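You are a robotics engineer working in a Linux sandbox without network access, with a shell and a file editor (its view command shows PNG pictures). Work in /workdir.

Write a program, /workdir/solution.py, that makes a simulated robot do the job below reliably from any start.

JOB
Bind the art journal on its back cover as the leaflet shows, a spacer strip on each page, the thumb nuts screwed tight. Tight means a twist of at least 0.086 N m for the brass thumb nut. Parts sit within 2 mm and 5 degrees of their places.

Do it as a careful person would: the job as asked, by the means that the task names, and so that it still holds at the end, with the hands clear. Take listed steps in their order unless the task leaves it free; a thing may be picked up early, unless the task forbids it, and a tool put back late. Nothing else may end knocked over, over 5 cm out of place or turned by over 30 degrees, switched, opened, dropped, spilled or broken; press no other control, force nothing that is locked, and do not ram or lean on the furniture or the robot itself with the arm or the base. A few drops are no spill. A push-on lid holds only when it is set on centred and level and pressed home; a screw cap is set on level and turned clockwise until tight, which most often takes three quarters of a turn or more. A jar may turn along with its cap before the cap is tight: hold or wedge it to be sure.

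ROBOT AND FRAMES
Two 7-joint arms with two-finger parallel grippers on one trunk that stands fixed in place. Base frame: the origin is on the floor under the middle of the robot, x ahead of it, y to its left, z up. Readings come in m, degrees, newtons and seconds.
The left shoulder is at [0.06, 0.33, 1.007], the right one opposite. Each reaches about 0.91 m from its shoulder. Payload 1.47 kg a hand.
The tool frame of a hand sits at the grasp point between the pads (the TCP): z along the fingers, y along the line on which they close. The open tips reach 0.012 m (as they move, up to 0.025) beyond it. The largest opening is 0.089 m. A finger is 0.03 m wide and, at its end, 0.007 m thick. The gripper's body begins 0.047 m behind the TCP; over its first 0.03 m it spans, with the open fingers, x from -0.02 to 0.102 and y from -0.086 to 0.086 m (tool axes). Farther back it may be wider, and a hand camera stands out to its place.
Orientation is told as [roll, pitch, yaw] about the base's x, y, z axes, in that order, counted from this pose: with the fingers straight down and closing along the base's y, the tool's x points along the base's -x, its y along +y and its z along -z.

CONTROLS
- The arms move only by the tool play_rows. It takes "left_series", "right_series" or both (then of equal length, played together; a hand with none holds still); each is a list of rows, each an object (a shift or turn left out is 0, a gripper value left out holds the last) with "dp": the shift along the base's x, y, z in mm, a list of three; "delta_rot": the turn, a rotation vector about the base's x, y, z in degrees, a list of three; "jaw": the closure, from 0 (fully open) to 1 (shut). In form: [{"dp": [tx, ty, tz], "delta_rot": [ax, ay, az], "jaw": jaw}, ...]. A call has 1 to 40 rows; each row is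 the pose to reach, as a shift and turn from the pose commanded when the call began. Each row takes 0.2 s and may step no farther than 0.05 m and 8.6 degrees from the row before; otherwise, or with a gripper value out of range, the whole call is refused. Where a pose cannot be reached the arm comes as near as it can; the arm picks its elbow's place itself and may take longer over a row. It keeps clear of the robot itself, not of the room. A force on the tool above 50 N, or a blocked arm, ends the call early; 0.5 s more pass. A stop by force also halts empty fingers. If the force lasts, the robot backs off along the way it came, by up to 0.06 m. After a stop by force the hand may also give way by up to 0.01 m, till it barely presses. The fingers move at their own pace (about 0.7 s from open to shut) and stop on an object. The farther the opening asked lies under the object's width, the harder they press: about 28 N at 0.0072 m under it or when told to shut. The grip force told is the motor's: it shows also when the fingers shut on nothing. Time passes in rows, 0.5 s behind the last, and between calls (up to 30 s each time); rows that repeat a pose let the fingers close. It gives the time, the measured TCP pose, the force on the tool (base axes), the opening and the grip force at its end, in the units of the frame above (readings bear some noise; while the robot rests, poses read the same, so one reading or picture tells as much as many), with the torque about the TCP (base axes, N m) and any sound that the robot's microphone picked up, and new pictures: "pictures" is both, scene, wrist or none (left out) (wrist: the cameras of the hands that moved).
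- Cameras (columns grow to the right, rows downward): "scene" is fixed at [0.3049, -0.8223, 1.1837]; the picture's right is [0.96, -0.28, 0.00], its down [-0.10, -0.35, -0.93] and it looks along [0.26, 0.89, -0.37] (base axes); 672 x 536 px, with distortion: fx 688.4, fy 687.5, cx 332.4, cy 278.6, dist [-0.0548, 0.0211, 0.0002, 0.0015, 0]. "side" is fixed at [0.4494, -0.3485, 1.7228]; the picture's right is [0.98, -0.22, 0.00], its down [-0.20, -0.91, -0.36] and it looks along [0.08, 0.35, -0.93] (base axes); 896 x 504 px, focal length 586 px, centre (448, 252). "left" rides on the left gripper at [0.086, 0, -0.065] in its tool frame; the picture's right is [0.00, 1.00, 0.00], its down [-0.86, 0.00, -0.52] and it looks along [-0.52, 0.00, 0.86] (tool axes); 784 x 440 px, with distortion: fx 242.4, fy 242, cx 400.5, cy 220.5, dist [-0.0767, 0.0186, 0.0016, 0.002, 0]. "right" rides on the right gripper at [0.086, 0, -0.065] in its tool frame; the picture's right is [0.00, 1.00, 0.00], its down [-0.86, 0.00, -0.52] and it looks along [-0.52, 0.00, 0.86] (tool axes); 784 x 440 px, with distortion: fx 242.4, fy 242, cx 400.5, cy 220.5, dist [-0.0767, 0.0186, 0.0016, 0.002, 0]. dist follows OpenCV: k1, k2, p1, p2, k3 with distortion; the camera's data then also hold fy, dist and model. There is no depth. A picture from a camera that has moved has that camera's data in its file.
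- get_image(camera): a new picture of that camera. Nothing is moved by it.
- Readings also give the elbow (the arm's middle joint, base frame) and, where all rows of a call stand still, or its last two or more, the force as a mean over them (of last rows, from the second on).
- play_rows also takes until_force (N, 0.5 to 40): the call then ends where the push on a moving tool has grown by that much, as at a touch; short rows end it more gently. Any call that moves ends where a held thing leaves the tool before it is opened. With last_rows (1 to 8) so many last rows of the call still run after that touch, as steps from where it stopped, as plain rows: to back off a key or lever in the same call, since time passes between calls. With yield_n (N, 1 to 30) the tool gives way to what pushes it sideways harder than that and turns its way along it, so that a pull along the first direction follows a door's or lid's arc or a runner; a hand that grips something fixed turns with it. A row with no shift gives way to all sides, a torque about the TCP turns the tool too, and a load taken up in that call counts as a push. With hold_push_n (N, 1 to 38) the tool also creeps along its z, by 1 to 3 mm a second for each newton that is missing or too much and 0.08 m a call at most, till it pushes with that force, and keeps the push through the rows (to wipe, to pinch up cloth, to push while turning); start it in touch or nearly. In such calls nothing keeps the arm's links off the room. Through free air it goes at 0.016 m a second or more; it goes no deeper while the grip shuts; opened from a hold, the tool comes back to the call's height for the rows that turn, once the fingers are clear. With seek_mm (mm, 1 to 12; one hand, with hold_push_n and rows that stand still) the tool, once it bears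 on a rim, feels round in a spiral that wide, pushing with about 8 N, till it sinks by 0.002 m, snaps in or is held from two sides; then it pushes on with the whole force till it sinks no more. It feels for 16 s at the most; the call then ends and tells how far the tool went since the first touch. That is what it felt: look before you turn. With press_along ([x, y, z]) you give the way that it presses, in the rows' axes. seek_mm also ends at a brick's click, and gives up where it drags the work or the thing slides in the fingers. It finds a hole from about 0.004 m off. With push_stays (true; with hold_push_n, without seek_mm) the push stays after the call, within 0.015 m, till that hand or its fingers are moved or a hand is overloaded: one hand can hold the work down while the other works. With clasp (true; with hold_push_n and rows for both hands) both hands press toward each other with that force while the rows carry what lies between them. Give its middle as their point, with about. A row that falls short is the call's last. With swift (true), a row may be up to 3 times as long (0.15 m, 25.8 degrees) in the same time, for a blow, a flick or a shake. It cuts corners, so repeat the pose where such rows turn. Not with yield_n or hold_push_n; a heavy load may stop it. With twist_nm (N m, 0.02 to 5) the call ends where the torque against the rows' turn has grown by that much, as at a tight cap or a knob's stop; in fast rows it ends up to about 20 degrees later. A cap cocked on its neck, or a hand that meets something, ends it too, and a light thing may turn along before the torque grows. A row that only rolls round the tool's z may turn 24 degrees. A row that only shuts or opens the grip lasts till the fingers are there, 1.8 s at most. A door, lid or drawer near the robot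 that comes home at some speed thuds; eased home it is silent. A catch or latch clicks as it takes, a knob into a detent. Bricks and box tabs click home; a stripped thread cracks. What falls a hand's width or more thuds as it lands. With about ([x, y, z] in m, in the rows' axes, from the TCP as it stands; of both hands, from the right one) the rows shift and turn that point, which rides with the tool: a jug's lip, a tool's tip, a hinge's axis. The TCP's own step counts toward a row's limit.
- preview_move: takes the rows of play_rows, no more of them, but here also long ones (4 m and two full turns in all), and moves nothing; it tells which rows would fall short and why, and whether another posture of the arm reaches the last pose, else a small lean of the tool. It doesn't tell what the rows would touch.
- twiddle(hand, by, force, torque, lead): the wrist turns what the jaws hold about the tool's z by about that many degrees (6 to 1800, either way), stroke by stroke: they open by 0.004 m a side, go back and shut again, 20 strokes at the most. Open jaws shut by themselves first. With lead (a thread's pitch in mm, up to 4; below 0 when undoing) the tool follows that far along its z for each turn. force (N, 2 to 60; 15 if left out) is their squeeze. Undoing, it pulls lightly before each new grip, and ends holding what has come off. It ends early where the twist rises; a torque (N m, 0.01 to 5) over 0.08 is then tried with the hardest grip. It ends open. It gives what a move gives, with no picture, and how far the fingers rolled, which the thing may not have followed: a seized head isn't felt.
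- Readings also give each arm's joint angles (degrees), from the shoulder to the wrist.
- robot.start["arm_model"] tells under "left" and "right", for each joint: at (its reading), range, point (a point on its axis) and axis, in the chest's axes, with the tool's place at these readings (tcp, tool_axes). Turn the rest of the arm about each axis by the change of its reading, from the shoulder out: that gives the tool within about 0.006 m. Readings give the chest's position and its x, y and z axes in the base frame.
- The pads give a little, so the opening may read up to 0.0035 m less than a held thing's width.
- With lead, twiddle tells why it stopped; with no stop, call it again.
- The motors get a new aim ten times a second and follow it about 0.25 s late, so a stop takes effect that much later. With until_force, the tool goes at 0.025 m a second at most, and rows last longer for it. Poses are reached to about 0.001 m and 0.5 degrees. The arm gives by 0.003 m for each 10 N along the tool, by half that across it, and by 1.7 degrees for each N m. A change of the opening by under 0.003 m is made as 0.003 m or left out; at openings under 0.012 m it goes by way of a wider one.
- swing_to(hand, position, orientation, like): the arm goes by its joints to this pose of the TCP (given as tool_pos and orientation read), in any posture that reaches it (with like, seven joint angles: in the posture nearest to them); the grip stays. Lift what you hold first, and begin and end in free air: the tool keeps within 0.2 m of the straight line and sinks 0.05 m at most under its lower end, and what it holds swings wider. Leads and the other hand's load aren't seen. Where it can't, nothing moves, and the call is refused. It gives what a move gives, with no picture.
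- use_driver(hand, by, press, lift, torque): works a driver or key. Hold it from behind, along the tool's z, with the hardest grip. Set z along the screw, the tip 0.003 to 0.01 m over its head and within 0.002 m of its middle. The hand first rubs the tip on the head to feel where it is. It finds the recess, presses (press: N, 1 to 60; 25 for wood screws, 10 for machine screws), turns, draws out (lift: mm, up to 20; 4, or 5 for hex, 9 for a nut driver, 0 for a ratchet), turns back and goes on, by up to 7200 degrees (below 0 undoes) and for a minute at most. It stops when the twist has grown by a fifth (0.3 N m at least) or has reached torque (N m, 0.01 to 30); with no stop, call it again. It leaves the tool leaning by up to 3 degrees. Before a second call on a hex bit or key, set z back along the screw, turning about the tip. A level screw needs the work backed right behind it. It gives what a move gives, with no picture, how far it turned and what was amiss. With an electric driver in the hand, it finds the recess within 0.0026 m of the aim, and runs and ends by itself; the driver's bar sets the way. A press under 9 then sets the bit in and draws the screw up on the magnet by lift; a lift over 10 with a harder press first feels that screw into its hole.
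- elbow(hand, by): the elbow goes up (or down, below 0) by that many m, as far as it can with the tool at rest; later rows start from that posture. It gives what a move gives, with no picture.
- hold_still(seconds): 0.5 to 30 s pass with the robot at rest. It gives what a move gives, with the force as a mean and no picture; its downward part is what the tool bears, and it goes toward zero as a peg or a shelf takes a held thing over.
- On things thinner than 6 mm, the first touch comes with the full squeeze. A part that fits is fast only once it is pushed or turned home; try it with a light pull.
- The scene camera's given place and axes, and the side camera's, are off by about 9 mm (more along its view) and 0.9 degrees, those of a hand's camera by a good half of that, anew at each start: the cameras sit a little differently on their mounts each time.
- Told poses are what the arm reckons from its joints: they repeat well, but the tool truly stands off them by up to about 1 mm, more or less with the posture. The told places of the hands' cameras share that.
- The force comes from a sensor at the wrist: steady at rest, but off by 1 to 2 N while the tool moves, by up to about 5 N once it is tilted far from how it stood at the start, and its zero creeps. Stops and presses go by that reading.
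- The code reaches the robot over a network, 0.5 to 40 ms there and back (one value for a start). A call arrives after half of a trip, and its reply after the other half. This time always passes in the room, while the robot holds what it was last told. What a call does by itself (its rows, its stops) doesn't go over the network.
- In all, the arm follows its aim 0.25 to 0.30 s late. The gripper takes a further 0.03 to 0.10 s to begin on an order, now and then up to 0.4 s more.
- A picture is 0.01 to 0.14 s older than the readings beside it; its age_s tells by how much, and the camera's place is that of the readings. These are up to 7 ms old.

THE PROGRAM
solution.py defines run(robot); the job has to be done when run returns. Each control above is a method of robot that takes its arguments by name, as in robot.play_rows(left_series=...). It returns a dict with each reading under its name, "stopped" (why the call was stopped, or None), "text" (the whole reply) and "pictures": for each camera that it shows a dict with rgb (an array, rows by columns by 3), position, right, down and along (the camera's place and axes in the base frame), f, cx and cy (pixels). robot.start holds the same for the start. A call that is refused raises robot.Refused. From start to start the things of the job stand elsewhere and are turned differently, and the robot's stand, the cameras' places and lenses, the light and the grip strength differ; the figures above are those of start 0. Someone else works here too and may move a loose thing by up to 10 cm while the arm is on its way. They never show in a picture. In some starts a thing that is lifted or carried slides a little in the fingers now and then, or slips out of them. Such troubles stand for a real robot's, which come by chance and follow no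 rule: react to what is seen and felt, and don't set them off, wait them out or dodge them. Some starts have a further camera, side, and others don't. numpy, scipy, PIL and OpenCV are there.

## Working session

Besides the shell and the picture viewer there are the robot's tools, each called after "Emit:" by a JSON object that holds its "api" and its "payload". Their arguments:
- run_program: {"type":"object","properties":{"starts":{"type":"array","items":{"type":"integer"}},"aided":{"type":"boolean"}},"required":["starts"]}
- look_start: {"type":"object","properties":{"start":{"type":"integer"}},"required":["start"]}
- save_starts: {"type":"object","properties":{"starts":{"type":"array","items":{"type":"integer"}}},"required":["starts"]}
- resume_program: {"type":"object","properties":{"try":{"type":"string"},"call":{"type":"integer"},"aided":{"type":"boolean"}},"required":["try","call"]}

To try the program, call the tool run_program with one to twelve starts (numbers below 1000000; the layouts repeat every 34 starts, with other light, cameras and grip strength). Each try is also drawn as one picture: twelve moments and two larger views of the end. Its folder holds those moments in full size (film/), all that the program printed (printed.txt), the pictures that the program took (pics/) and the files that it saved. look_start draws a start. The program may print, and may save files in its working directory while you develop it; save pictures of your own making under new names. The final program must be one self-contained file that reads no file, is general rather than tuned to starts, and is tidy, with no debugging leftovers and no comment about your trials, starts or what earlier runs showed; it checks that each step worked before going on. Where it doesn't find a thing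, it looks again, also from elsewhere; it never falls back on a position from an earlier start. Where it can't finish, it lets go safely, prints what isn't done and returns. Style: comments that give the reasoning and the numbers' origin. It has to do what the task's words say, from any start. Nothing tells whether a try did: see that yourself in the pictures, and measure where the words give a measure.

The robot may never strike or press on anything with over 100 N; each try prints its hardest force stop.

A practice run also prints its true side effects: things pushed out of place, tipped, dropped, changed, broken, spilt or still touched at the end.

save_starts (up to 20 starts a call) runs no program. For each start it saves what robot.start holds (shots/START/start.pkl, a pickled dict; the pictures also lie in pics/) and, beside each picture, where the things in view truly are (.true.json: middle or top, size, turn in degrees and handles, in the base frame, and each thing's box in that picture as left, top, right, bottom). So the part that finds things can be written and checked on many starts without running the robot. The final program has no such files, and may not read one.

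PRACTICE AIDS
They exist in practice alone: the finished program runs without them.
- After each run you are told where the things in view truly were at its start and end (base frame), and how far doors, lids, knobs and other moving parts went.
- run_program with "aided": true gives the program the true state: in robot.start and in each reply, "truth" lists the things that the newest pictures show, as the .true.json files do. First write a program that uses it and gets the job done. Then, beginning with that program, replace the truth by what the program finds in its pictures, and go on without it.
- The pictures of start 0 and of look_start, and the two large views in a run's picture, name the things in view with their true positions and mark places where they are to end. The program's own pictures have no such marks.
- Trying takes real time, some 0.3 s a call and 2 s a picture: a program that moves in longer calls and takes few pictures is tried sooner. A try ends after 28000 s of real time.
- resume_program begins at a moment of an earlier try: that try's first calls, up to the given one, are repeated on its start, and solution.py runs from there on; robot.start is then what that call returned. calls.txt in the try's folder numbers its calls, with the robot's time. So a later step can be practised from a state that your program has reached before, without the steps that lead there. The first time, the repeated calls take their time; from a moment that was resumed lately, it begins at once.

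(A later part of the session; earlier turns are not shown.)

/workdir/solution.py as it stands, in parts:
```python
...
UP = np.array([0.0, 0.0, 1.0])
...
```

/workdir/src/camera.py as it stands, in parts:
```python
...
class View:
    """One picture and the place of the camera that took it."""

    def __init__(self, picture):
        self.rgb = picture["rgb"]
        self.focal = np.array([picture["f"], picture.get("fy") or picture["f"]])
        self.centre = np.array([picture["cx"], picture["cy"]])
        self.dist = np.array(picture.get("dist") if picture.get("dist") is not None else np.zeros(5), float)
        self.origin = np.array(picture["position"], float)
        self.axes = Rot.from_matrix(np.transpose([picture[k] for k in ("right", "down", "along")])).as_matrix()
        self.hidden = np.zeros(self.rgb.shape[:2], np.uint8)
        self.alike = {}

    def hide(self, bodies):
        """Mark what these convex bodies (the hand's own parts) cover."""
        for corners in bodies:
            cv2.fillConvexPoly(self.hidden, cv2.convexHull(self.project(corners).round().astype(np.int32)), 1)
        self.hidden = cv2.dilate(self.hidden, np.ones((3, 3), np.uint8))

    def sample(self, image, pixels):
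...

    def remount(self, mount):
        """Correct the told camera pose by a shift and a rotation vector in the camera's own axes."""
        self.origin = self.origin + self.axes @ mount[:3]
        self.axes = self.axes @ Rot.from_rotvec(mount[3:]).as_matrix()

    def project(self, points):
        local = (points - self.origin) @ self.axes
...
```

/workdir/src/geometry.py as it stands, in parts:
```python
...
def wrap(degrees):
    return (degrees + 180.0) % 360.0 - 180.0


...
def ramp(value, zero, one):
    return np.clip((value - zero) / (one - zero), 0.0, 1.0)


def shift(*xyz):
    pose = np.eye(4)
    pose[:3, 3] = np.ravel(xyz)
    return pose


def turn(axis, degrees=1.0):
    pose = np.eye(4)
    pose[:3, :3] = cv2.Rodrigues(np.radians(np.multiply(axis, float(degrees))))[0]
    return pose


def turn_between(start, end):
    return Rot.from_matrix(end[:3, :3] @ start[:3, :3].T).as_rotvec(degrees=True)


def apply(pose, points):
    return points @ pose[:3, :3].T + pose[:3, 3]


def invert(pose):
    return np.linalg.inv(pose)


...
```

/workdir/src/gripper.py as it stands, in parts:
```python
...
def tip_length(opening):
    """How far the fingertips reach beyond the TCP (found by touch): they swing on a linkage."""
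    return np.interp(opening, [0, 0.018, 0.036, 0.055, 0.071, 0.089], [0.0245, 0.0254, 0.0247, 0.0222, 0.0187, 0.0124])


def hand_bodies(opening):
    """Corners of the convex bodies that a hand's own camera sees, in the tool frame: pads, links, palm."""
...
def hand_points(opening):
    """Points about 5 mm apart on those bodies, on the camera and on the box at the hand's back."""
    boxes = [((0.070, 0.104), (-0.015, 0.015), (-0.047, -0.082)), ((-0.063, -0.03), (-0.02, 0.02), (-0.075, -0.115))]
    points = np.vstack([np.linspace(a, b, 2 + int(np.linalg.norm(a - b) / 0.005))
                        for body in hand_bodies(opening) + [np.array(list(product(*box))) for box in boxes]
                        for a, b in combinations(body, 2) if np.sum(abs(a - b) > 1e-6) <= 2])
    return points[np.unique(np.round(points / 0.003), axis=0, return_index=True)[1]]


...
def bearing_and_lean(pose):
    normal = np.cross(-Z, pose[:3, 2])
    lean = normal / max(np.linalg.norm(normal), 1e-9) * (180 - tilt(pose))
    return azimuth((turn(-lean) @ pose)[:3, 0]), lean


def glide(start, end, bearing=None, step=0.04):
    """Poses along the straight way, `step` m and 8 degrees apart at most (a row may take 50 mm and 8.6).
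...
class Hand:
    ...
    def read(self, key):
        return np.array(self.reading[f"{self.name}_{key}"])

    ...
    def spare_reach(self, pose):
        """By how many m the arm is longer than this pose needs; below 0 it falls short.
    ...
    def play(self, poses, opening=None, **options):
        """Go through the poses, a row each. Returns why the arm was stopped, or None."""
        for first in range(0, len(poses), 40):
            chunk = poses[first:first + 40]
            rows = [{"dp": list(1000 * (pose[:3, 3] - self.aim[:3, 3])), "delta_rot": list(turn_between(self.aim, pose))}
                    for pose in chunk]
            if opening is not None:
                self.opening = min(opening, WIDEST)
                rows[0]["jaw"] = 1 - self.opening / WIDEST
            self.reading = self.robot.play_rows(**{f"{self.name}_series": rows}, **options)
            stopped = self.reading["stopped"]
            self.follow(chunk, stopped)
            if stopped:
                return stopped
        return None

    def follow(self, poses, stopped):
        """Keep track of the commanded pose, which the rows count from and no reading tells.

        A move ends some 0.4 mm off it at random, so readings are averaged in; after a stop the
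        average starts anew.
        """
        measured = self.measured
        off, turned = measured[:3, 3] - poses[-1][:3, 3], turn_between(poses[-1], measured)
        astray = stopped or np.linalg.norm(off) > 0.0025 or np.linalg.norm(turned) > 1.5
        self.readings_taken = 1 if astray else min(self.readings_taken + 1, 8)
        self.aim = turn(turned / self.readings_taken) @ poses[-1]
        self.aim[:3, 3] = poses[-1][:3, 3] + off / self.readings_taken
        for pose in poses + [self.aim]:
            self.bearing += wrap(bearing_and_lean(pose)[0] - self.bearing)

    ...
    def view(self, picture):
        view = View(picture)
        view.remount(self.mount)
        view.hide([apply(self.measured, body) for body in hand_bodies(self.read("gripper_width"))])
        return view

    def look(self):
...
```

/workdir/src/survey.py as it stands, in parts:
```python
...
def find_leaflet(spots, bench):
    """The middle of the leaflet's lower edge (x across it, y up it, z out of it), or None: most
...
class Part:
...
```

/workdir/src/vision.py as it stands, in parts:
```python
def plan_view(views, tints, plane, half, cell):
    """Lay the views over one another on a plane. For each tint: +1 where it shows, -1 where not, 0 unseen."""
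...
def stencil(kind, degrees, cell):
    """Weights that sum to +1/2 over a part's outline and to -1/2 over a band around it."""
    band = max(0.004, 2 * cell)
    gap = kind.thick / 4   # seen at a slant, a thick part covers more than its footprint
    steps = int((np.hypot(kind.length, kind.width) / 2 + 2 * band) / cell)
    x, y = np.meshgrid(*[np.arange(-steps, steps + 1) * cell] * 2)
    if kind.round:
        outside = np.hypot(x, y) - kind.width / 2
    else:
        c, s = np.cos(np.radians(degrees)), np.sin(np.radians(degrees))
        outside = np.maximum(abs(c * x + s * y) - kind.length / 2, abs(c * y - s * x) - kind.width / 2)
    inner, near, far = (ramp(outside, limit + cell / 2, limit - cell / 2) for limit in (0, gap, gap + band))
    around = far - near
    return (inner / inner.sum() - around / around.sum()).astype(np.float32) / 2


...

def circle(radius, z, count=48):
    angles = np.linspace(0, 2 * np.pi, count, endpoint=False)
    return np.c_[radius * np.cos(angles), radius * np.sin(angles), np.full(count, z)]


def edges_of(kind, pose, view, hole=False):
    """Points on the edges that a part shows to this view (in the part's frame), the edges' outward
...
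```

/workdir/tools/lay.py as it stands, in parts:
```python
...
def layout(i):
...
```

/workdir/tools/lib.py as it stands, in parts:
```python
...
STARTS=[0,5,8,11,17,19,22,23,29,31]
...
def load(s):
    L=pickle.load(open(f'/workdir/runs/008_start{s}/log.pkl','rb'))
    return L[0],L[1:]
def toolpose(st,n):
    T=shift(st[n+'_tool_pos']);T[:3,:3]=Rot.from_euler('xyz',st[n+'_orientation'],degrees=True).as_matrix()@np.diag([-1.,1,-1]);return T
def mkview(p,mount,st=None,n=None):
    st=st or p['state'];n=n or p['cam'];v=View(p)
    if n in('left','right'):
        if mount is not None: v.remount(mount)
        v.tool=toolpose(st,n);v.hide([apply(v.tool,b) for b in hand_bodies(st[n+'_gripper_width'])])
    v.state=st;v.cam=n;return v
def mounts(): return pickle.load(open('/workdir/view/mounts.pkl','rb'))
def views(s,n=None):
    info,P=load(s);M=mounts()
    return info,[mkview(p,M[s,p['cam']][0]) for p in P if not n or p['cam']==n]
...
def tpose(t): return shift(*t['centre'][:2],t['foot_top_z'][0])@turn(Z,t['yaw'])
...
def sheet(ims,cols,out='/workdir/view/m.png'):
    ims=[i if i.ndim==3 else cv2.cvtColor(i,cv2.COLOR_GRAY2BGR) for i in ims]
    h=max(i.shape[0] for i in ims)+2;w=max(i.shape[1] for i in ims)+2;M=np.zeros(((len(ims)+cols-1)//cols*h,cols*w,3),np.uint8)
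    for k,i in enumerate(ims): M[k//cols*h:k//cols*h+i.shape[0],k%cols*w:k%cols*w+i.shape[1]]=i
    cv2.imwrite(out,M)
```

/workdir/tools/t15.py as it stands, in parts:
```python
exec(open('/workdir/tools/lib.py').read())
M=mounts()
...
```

```bash
cd /workdir
python3 - <<'E'
import re
p='src/camera.py';s=open(p).read()
s=s.replace('''    """One picture and the place of the camera that took it."""

    def __init__(self, picture):
''','''    """One picture, the place of the camera that took it, and the convex bodies of the hand that hide part of it."""

    def __init__(self, picture, bodies=(), mount=np.zeros(6)):
''')
s=s.replace('''        self.hidden = np.zeros(self.rgb.shape[:2], np.uint8)
        self.alike = {}

    def hide(self, bodies):
        """Mark what these convex bodies (the hand's own parts) cover."""
        for corners in bodies:
            cv2.fillConvexPoly(self.hidden, cv2.convexHull(self.project(corners).round().astype(np.int32)), 1)
        self.hidden = cv2.dilate(self.hidden, np.ones((3, 3), np.uint8))
''','''        self.bodies, self.alike = bodies, {}
        self.remount(mount)

    def remount(self, mount):
        """Correct the camera's pose by a shift and a rotation vector in its own axes."""
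        self.origin = self.origin + self.axes @ mount[:3]
        self.axes = self.axes @ Rot.from_rotvec(mount[3:]).as_matrix()
        hidden = np.zeros(self.rgb.shape[:2], np.uint8)
        for corners in self.bodies:
            cv2.fillConvexPoly(hidden, cv2.convexHull(self.project(corners).round().astype(np.int32)), 1)
        self.hidden = cv2.dilate(hidden, np.ones((3, 3), np.uint8))
''')
s=s.replace('''    def remount(self, mount):
        """Correct the told camera pose by a shift and a rotation vector in the camera's own axes."""
        self.origin = self.origin + self.axes @ mount[:3]
        self.axes = self.axes @ Rot.from_rotvec(mount[3:]).as_matrix()

''','')
open(p,'w').write(s)

p='src/gripper.py';s=open(p).read()
s=s.replace('''        view = View(picture)
        view.remount(self.mount)
        view.hide([apply(self.measured, body) for body in hand_bodies(self.read("gripper_width"))])
        return view
''','''        return View(picture, [apply(self.measured, body) for body in hand_bodies(self.read("gripper_width"))], self.mount)
''')
s=s.replace('''    """Points about 5 mm apart on those bodies, on the camera and on the box at the hand's back."""
    boxes = [((0.070, 0.104), (-0.015, 0.015), (-0.047, -0.082)), ((-0.063, -0.03), (-0.02, 0.02), (-0.075, -0.115))]
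''','''    """Points about 5 mm apart on those bodies, on the camera, on the box at the hand's back and on the wrist."""
    boxes = [((0.070, 0.104), (-0.015, 0.015), (-0.047, -0.082)), ((-0.063, -0.03), (-0.02, 0.02), (-0.075, -0.115))]
''')
s=s.replace('''    return points[np.unique(np.round(points / 0.003), axis=0, return_index=True)[1]]
''','''    wrist = [circle(0.045, z, 16) for z in np.linspace(-0.10, -0.28, 7)]
    return np.vstack([points[np.unique(np.round(points / 0.003), axis=0, return_index=True)[1]], *wrist])
''')
s=s.replace('''            self.follow(chunk, stopped)
''','''            self.follow(chunk, stopped or "hold_push_n" in options)
''')
s=s.replace('''    def follow(self, poses, stopped):
        """Keep track of the commanded pose, which the rows count from and no reading tells.

        A move ends some 0.4 mm off it at random, so readings are averaged in; after a stop the
        average starts anew.
        """
        measured = self.measured
        off, turned = measured[:3, 3] - poses[-1][:3, 3], turn_between(poses[-1], measured)
        astray = stopped or np.linalg.norm(off) > 0.0025 or np.linalg.norm(turned) > 1.5
''','''    def follow(self, poses, diverted):
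        """Keep track of the commanded pose, which the rows count from and no reading tells.

        A move ends some 0.4 mm off it at random, so readings are averaged in; where the robot
        itself has changed the aim, the average starts anew.
        """
        measured = self.measured
        off, turned = measured[:3, 3] - poses[-1][:3, 3], turn_between(poses[-1], measured)
        astray = diverted or np.linalg.norm(off) > 0.0025 or np.linalg.norm(turned) > 1.5
''')
open(p,'w').write(s)

p='src/vision.py';s=open(p).read()
c='''def circle(radius, z, count=48):
    angles = np.linspace(0, 2 * np.pi, count, endpoint=False)
    return np.c_[radius * np.cos(angles), radius * np.sin(angles), np.full(count, z)]


'''
assert c in s
s=s.replace(c,'');open(p,'w').write(s)
open('src/geometry.py','a').write('\n\n'+c.rstrip('\n')+'\n')

p='tools/lib.py';s=open(p).read()
s=s.replace('''v=View(p)
    if n in('left','right'):
        if mount is not None: v.remount(mount)
        v.tool=toolpose(st,n);v.hide([apply(v.tool,b) for b in hand_bodies(st[n+'_gripper_width'])])
''','''v=View(p)
    if n in('left','right'):
        v.tool=toolpose(st,n);v.bodies=[apply(v.tool,b) for b in hand_bodies(st[n+'_gripper_width'])];v.remount(np.zeros(6) if mount is None else mount)
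''')
open(p,'w').write(s)
E
cat > src/room.py <<'E'
# ---------------------------------------------------------------------------------------------
# What the hands must keep clear of.
# ---------------------------------------------------------------------------------------------
def corners_of(length, width, height, is_round=False):
    if is_round:
        return np.r_[circle(width / 2, height), circle(width / 2, 0)]
    return np.array(list(product((-0.5, 0.5), (-0.5, 0.5), (0, 1)))) * (length, width, height)


def body_of(kind):
    """The corners of the space that a part takes up, in its own frame."""
    return corners_of(kind.length, kind.width, kind.thick + (ART if kind in (*PAGES, NUT) else 0), kind.round)


def fixtures_of(part):
    """The bodies that stay where a part lay: the rests under it, or the back cover's brackets and posts."""
    if part.kind is BACK:
        posts = [corners_of(HOLE, HOLE, POST_TOP, True) + (x, BACK.spine, 0) for x in POSTS]
        return [apply(part.pose, body) for body in posts + [corners_of(0.136, 0.068, 0.006)]]
    if part.kind is NUT:
        return []
    if part.kind is WASHER:   # a pedestal with a pin through the hole
        return [apply(part.home, corners_of(0.012, 0.012, WASHER.thick, True))]
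    apart, length, width = (0.054, 0.010, 0.011) if part.kind is STRIP else (0.0305, 0.008, 0.030)
    return [apply(part.home, corners_of(length, width, 0) + (x, 0, 0)) for x in (-apart, apart)]


class Room:
    """A map of heights round the bench, the leaflet that leans behind it, and the wall behind that."""
    HALF, CELL = np.array([0.40, 0.60]), 0.001

    def __init__(self, views, bench, leaflet):
        self.bench, self.leaflet = bench, leaflet
        self.level = bench[2, 3]
        # The leaflet's top comes no nearer to the wall than this, so the wall is taken to begin there.
        self.wall = (invert(bench) @ leaflet @ shift(0, LEAFLET[1], 0))[0, 3] + 0.04
        (pale,), _ = plan_view(views, [PALE], bench @ shift(0, 0, -REST), self.HALF, 2 * self.CELL)
        pale = cv2.resize(pale, None, fx=2, fy=2)
        self.ground = np.where(pale < 0, self.level - REST - BOARD, self.level - REST).astype(np.float32)
        solid = cv2.morphologyEx((pale > 0).astype(np.uint8), cv2.MORPH_OPEN, np.ones((9, 9), np.uint8))
        for outline in cv2.findContours(solid, cv2.RETR_EXTERNAL, cv2.CHAIN_APPROX_SIMPLE)[0]:
            cv2.fillConvexPoly(self.ground, cv2.convexHull(outline), self.level - REST)   # the board goes on under the parts

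    def cells(self, points):
        cells = np.round((apply(invert(self.bench), points)[:, :2] + self.HALF) / self.CELL)
        return np.clip(cells, 0, 2 * self.HALF / self.CELL).astype(np.int32)

    def heights(self, parts, without, margin):
        """The map with the parts and fixtures on it, all grown sideways by a margin."""
        bodies = [apply(part.pose, body_of(part.kind)) for part in parts if part is not without]
        heights = self.ground.copy()
        for body in sorted(bodies + [b for part in parts for b in fixtures_of(part)], key=lambda b: b[:, 2].max()):
            cv2.fillConvexPoly(heights, cv2.convexHull(self.cells(body)), float(body[:, 2].max()))
        return cv2.dilate(heights, cv2.getStructuringElement(cv2.MORPH_ELLIPSE, [2 * round(margin / self.CELL) + 1] * 2))

    def headroom(self, heights, points):
        return (points[:, 2] - heights[tuple(self.cells(points).T[::-1])]).min()

    def sideroom(self, points):
        """How far the points stay from the wall and from the leaflet, which has its stand behind it."""
        across, up, out = apply(invert(self.leaflet), points).T
        leaflet = np.max([abs(across) - LEAFLET[0] / 2, up - LEAFLET[1], out], axis=0)
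        return min(leaflet.min(), self.wall - apply(invert(self.bench), points)[:, 0].max())

    def cruising(self, pose, points):
        """The pose, raised until these points of the tool pass over the posts with nuts on them."""
        return shift(0, 0, max(0.0, self.level + POST_TOP + 0.017 - apply(pose, points)[:, 2].min())) @ pose

    def way(self, hand, goal, points):
        """Poses at cruising height from over the hand to over the goal, drawn back from the leaflet if need be."""
        def drawn_back(pose):
            return shift(-self.bench[:3, 0] * max(0.0, (invert(self.bench) @ pose)[0, 3] + 0.05)) @ pose

        def rooms(poses):
            return [min(0.015, self.sideroom(apply(pose, points))) for pose in poses]

        start, end = self.cruising(hand.aim, points), self.cruising(goal, points)
        ways = []
        for stops in ([], [drawn_back(end)], [drawn_back(start)], [drawn_back(start), drawn_back(end)]):
            legs = zip([start] + stops, stops + [end])
            ways.append([self.cruising(pose, points) for a, b in legs for pose in glide(a, b, hand.bearing if a is start else None)])
        return max(ways, key=lambda poses: round(min(rooms(poses)), 3))
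E
cat > /tmp/t.py <<'E'
exec(open('/workdir/tools/lib.py').read())
M=mounts();ims=[]
for s in STARTS:
    info,V=views(s);B=info['B'];t0=time.time()
    bench=shift(B-[0,0,.003]);spots=np.vstack([M[s,n][1] for n in('left','right')])
    R=Room(V,bench,find_leaflet(spots,bench))
    g=((R.ground-R.ground.min())/.009*150).astype(np.uint8);im=cv2.cvtColor(g,cv2.COLOR_GRAY2BGR)
    cv2.rectangle(im,(260,290),(496,910),(0,0,255),1)
    row=R.ground[600-60:600+60]>.745; col=R.ground[:,270:310]>.745
    print(s,round(time.time()-t0,1),'front',np.median([400-np.argmin(r[400::-1]) for r in row])-400+1,'right',np.median([600-np.argmin(c[600::-1]) for c in col.T])-599,'left',np.median([np.argmin(c[600:]) for c in col.T])-1,R.wall)
    ims.append(cv2.resize(im[150:1050,180:650],None,fx=.45,fy=.45,interpolation=cv2.INTER_AREA))
sheet(ims,5)
E
python3 /tmp/t.py
```

```text
0 0.5 front -140.0 right -309.0 left 240.5 0.24061372416015622
5 0.3 front -139.0 right -309.0 left 237.5 0.24135954737442664
8 0.4 front -140.0 right -308.0 left 240.0 0.24685970193948434
11 0.3 front -140.0 right -308.0 left 242.0 0.24083824070892212
17 0.4 front -139.0 right -307.0 left 238.0 0.24795330452681905
19 0.4 front -140.0 right -309.0 left 241.0 0.23737245820662647
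22 0.4 front -138.0 right -305.0 left 239.0 0.24099785211645472
23 0.3 front -138.0 right -308.0 left 237.0 0.24329086652504095
29 0.3 front -139.0 right -309.0 left 239.0 0.24050916876262365
31 0.3 front -139.0 right -310.0 left 239.0 0.239280475494093
```

View /workdir/view/m.png

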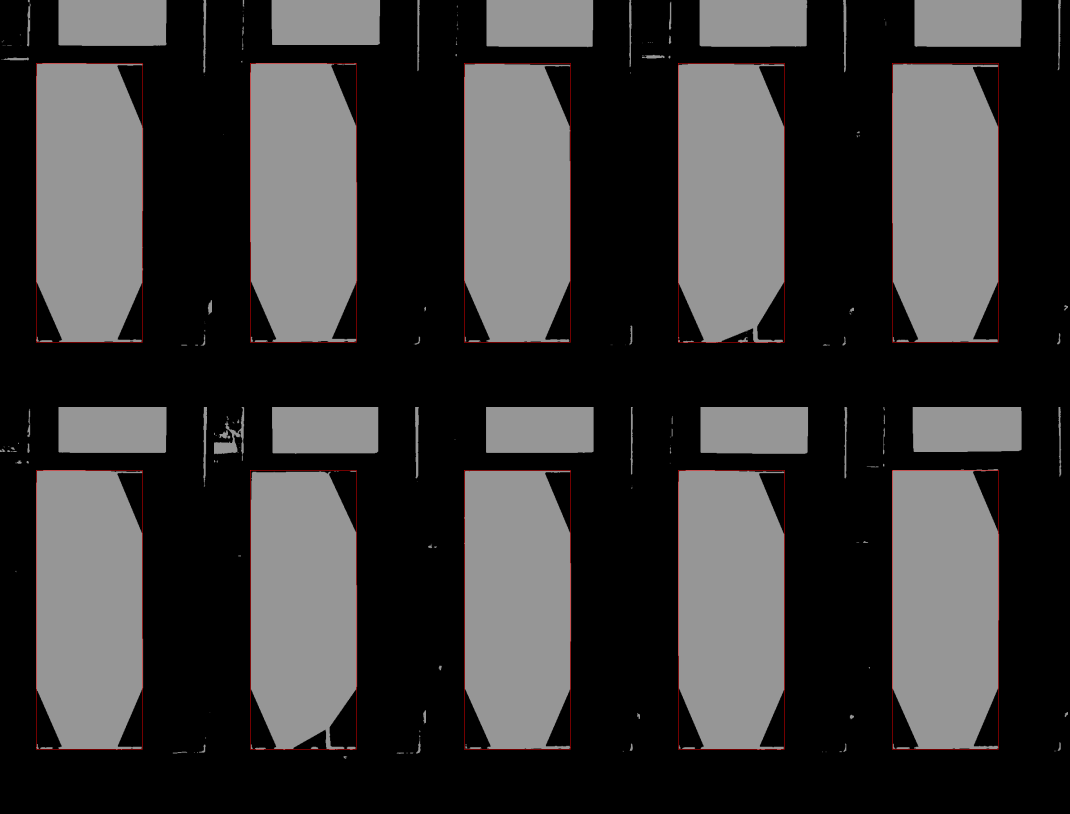

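```bash
cd /workdir; python3 - <<'E'
p='src/room.py';s=open(p).read()
a=s.index('        pale = cv2.resize(pale');b=s.index('    def cells(')
s=s[:a]+'''        pale = cv2.morphologyEx(cv2.resize(pale, None, fx=2, fy=2), cv2.MORPH_OPEN, np.ones((9, 9), np.uint8))
        self.ground = np.where(pale < 0, self.level - REST - BOARD, self.level - REST).astype(np.float32)
        for outline in cv2.findContours((pale > 0).astype(np.uint8), cv2.RETR_EXTERNAL, cv2.CHAIN_APPROX_SIMPLE)[0]:
            board = cv2.boxPoints(cv2.minAreaRect(outline))   # a board goes on under the parts that hide it
            cv2.fillConvexPoly(self.ground, board.round().astype(np.int32), self.level - REST)

'''+s[b:]
c='''def corners_of(length, width, height, is_round=False):
    if is_round:
        return np.r_[circle(width / 2, height), circle(width / 2, 0)]
    return np.array(list(product((-0.5, 0.5), (-0.5, 0.5), (0, 1)))) * (length, width, height)


'''
s=s.replace(c,'');open(p,'w').write(s)
open('src/geometry.py','a').write('\n\n'+c.rstrip('\n')+'\n')
p='src/vision.py';s=open(p).read()
s=s.replace('''    if kind.round:
        corners = np.r_[circle(kind.width / 2, kind.thick), circle(kind.width / 2, 0)]
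    else:
        corners = np.array(list(product((-0.5, 0.5), (-0.5, 0.5), (0, 1)))) * (kind.length, kind.width, kind.thick)
''','''    corners = corners_of(kind.length, kind.width, kind.thick, kind.round)
''')
open(p,'w').write(s)
E
python3 /tmp/t.py | cut -c1-60
cat > src/plan.py <<'E'
# ---------------------------------------------------------------------------------------------
# Choosing a grasp. The pads pinch a part across its width. The far parts lie beyond the reach of
# an upright hand, so the hand may roll about the line on which it closes: the pads then stay flat
# on the part's edges, and the wrist comes some 5 mm nearer to the shoulder for each degree.
# ---------------------------------------------------------------------------------------------
APPROACH = 0.014   # the jaws come down this much wider than the part


class Grip:
    """A way to hold a kind of part: the point `spot` of the pads' lower edge lies under the point
    `offset` of the part's middle line, and the hand is rolled and pitched about it."""

    def __init__(self, kind, roll, spot=0.0, offset=0.0, pitch=0.0):
        self.kind, self.offset = kind, offset
        # Thin parts are overlapped by 2.7 mm, so that a small slide does not lose them, and the
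        # lower corner of a rolled pad still stays within the rests' height.
        self.below = -0.002 if kind is NUT else 0.0027
        self.pose = (shift(offset, 0, -self.below) @ turn(X, pitch) @ turn(Y, -roll) @ DOWN
                     @ shift(0.0003 * roll - spot, 0, -tip_length(kind.width)))
        self.opening = kind.width + APPROACH
        # Leaning counts against a grip, the more so with the camera on the low side.
        self.handicap = max(roll, -1.5 * roll) + 1500 * abs(spot) + 500 * abs(offset) + 10 * abs(pitch)


@cache
def grips(kind):
    if kind.round:
        return [Grip(kind, roll, spot) for roll in range(-24, 25, 4) for spot in np.arange(-0.009, 0.01, 0.003)
                if abs(spot - 0.0003 * roll) < 0.0101]
    return [Grip(kind, roll, offset=offset) for roll in range(-12, 29, 4) for offset in np.arange(-0.03, 0.031, 0.01)]


def strain(hand, pose, room, opening):
    """How awkward it is to work at this pose from above, in degrees of lean; infinite if it cannot be done."""
    points = hand_points(opening)
    spare = hand.spare_reach(room.cruising(pose, points))
    gap = room.sideroom(apply(pose, points)) if spare > 0.003 else 0.0
    if gap < 0.004:
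        return np.inf
    twisted = abs(bearing_and_lean(pose)[0] + 90 * hand.side)   # the wrist is at ease with the camera facing inward
    return 6 * ramp(spare, 0.015, 0.003) + 30 * ramp(gap, 0.014, 0.004) + 0.03 * twisted


Grasp = namedtuple("Grasp", "hand grip facing seat")


def settle(room, heights, part, grip, facing):
    """The hand's pose for the grip, raised as far as the things around need it, and by how much."""
    pose = part.pose @ turn(Z, facing) @ grip.pose
    points = np.vstack([hand_points(grip.opening), hand_points(part.kind.width)])
    raised = max(0.0, 0.001 - room.headroom(heights, apply(pose, points)))
    return shift(0, 0, raised) @ pose, raised


def choose_grasp(hands, room, parts, part, seat, near):
    """The least awkward way to take the part and bring it to its seat, or None. `near` is the hand that is at work."""
    kind = part.kind
    facings = range(-180, 180, 15 if kind.round else 180)
    options = []
    for hand, grip in product(hands, grips(kind)):
        takes, sets = ({facing: strain(hand, pose @ turn(Z, facing) @ grip.pose, room, grip.opening) for facing in facings}
                       for pose in (part.pose, seat))
        if kind is NUT:   # it has to be turned at once, clockwise
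            sets = {facing: max(sets[wrap(facing - by)] for by in range(0, 61, 15)) for facing in facings}
        for facing in facings:
            seated = facing if kind.spine else min(sets, key=sets.get)
            cost = grip.handicap + takes[facing] + sets[seated] + (0 if hand is near else 6)
            if np.isfinite(cost):
                options.append((cost, Grasp(hand, grip, facing, seat @ turn(Z, seated - facing))))
    maps = [room.heights(parts, part, margin) for margin in (0.002, 0.005)]
    best, chosen = np.inf, None
    for cost, grasp in sorted(options, key=lambda option: option[0]):
        if cost > best:
            break
        needed, wished = (settle(room, heights, part, grasp.grip, grasp.facing)[1] for heights in maps)
        cost += 8000 * needed + 2000 * min(wished - needed, 0.006)
        if cost < best and kind.thick + grasp.grip.below - needed > 0.0007:
            best, chosen = cost, grasp
    return chosen
E
cat > /tmp/t2.py <<'E'
exec(open('/workdir/tools/lib.py').read())
sys.path.insert(0,'/workdir/tools');from lay import layout
class Rb: pass
info,V=views(0);M=mounts();b0=shift(info['B']-[0,0,.003]);spots=np.vstack([M[0,n][1] for n in('left','right')])
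R0=Room(V,b0,find_leaflet(spots,b0));L0=invert(b0)@R0.leaflet
def world(s):
    B,nuts,g=layout(s);rb=Rb();rb.start=pickle.load(open(f'/workdir/shots/{s}/start.pkl','rb'))
    hands=[Hand(rb,'right'),Hand(rb,'left')]
    import copy;R=copy.copy(R0);R.bench=shift(*B,.757);R.leaflet=R.bench@L0
    P=lambda k,x,y,z=0:Part(k,R.bench@shift(x/1e3,y/1e3,z)@turn(Z,-90))
    parts=[P(BACK,0,0),P(BLUE,-106,236),P(STRIP,-76,76),P(YELLOW,-22,-236),P(STRIP,-76,-76),P(GREEN,62,236),P(STRIP,-120,76),P(PINK,-22,236),P(STRIP,-120,-76),P(FRONT,62,-236),P(WASHER,-106,-205),P(WASHER,-106,-265)]+[Part(NUT,tpose(n)) for n in nuts]
    return hands,R,parts
if __name__=='__main__':
  for s in map(int,sys.argv[1:]):
    hands,R,parts=world(s);near=hands[1];z=.003;out=[];t0=time.time()
    for i,p in enumerate(parts[1:]):
        x=0 if not p.kind.round else POSTS[i%2]
        seat=parts[0].pose@shift(x,BACK.spine-p.kind.spine,z)
        g=choose_grasp(hands,R,parts,p,seat,near)
        if g is None: out.append(p.kind.name[:3]+':NONE')
        else:
            near=g.hand;pose,raised=settle(R,R.heights(parts,p,.002),p,g.grip,g.facing)
            roll=np.degrees(np.arcsin(g.grip.pose[2,0]))
            out.append('%s:%s r%d'%(p.kind.name[:3],g.hand.name[0],round(roll))+(' o%d'%round(g.grip.offset*1e3) if abs(g.grip.offset)>1e-4 else '')+(' b%d>%d h%d'%(bearing_and_lean(pose)[0],bearing_and_lean(g.seat@turn(Z,g.facing)@g.grip.pose)[0],g.grip.handicap) if p.kind is NUT else '')+(' UP%.1f'%(raised*1e3) if raised>0 else ''))
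        p.pose=seat
        if not p.kind.round or i==10: z+=p.kind.thick
    print(s,'|'.join(out),round(time.time()-t0))
E
python3 /tmp/t2.py 0 5 7 8 15 17 22 23 26 29 31 11
```

```text
0 0.4 front -140.0 right -309.0 left 309.0 0.240613724160156
5 0.3 front -139.0 right -309.0 left 309.0 0.241359547374426
8 0.3 front -140.0 right -308.0 left 309.0 0.246859701939484
11 0.3 front -140.0 right -308.0 left 311.0 0.24083824070892
17 0.3 front -139.0 right -307.0 left 309.0 0.24795330452681
19 0.3 front -140.0 right -309.0 left 310.0 0.23737245820662
22 0.3 front -138.0 right -306.0 left 310.0 0.24099785211645
23 0.3 front -138.0 right -308.0 left 309.0 0.24329086652504
29 0.3 front -140.0 right -309.0 left 310.0 0.24050916876262
31 0.3 front -139.5 right -310.0 left 309.0 0.23928047549409
0 blu:l r0|spa:l r0|yel:r r0|spa:r r0|gre:l r0 o-20|spa:l r0|pin:l r0|spa:l r0|fro:r r0 o-20|was:r r0|was:r r0|thu:r r-4 b164>120 h14 UP0.4|thu:r r0 b91>120 h0 5
5 blu:r r0|spa:r r0|yel:r r0|spa:r r0|gre:l r28 o-10|spa:r r0|pin:r r20|spa:r r0|fro:r r0 o-20|was:r r0|was:r r0|thu:r r0 b-1>120 h13|thu:r r16 b53>105 h25 UP3.5 4
7 blu:r r0|spa:r r0|yel:r r0|spa:r r0|gre:l r12 o-10|spa:r r0|pin:r r4|spa:r r0|fro:r r0 o-20|was:r r0|was:r r0|thu:r r0 b87>120 h0|thu:r r0 b95>120 h4 4
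8 blu:l r0|spa:l r4|yel:r r8|spa:l r4|gre:l r0 o-20|spa:l r4|pin:l r0|spa:l r4|fro:r r8 o-10|was:r r4|was:r r16|thu:r r4 b-3>59 h17 UP0.6|thu:r r16 b93>59 h16 UP0.6 4
15 blu:l r0|spa:l r0|yel:r r0|spa:r r0|gre:l r0 o-20|spa:l r0|pin:l r0|spa:l r0|fro:r r0 o-20|was:r r0|was:r r4|thu:l r-4 b-162>-105 h19 UP0.6|thu:r r4 b136>75 h12 5
17 blu:r r4|spa:r r0|yel:r r0|spa:r r0|gre:l r16 o-10|spa:r r0|pin:l r20|spa:r r0|fro:r r0 o-20|was:r r0|was:r r4|thu:r r0 b86>120 h4|thu:r r20 b22>90 h24 UP1.1 4
22 blu:l r0|spa:l r0|yel:r r4|spa:l r0|gre:l r0 o-20|spa:l r0|pin:l r0|spa:l r0|fro:r r0 o-20|was:r r0|was:l r0|thu:l r0 b-96>-59 h0|thu:l r-8 b-160>-60 h25 UP2.0 5
23 blu:r r8|spa:r r20|yel:r r4|spa:r r20|gre:NONE|spa:r r20|pin:NONE|spa:r r20|fro:NONE|was:r r4|was:r r12|thu:r r4 b93>59 h4|thu:r r12 b59>60 h12 UP1.4 4
26 blu:l r4|spa:r r0|yel:r r0|spa:r r0|gre:l r0 o-20|spa:r r0|pin:l r4|spa:r r0|fro:r r0 o-20|was:r r0|was:r r0|thu:r r0 b147>120 h8|thu:r r0 b90>120 h0 4
29 blu:l r8|spa:r r4|yel:r r0|spa:r r4|gre:l r8 o-10|spa:r r4|pin:l r8|spa:r r4|fro:r r0 o-20|was:r r0|was:r r8|thu:l r16 b-18>0 h20 UP1.0|thu:l r20 b-59>-29 h24 UP1.1 4
31 blu:r r0|spa:r r0|yel:r r0|spa:r r0|gre:l r12 o-10|spa:r r0|pin:r r4|spa:r r0|fro:r r0 o-20|was:r r0|was:r r0|thu:NONE|thu:r r0 b96>120 h0 4
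11 blu:l r24|spa:NONE|yel:r r28 o-30|spa:NONE|gre:NONE|spa:NONE|pin:l r24|spa:NONE|fro:NONE|was:l r20|was:l r24|thu:r r20 b87>60 h24 UP1.1|thu:l r12 b-48>0 h12 UP1.4 4
```

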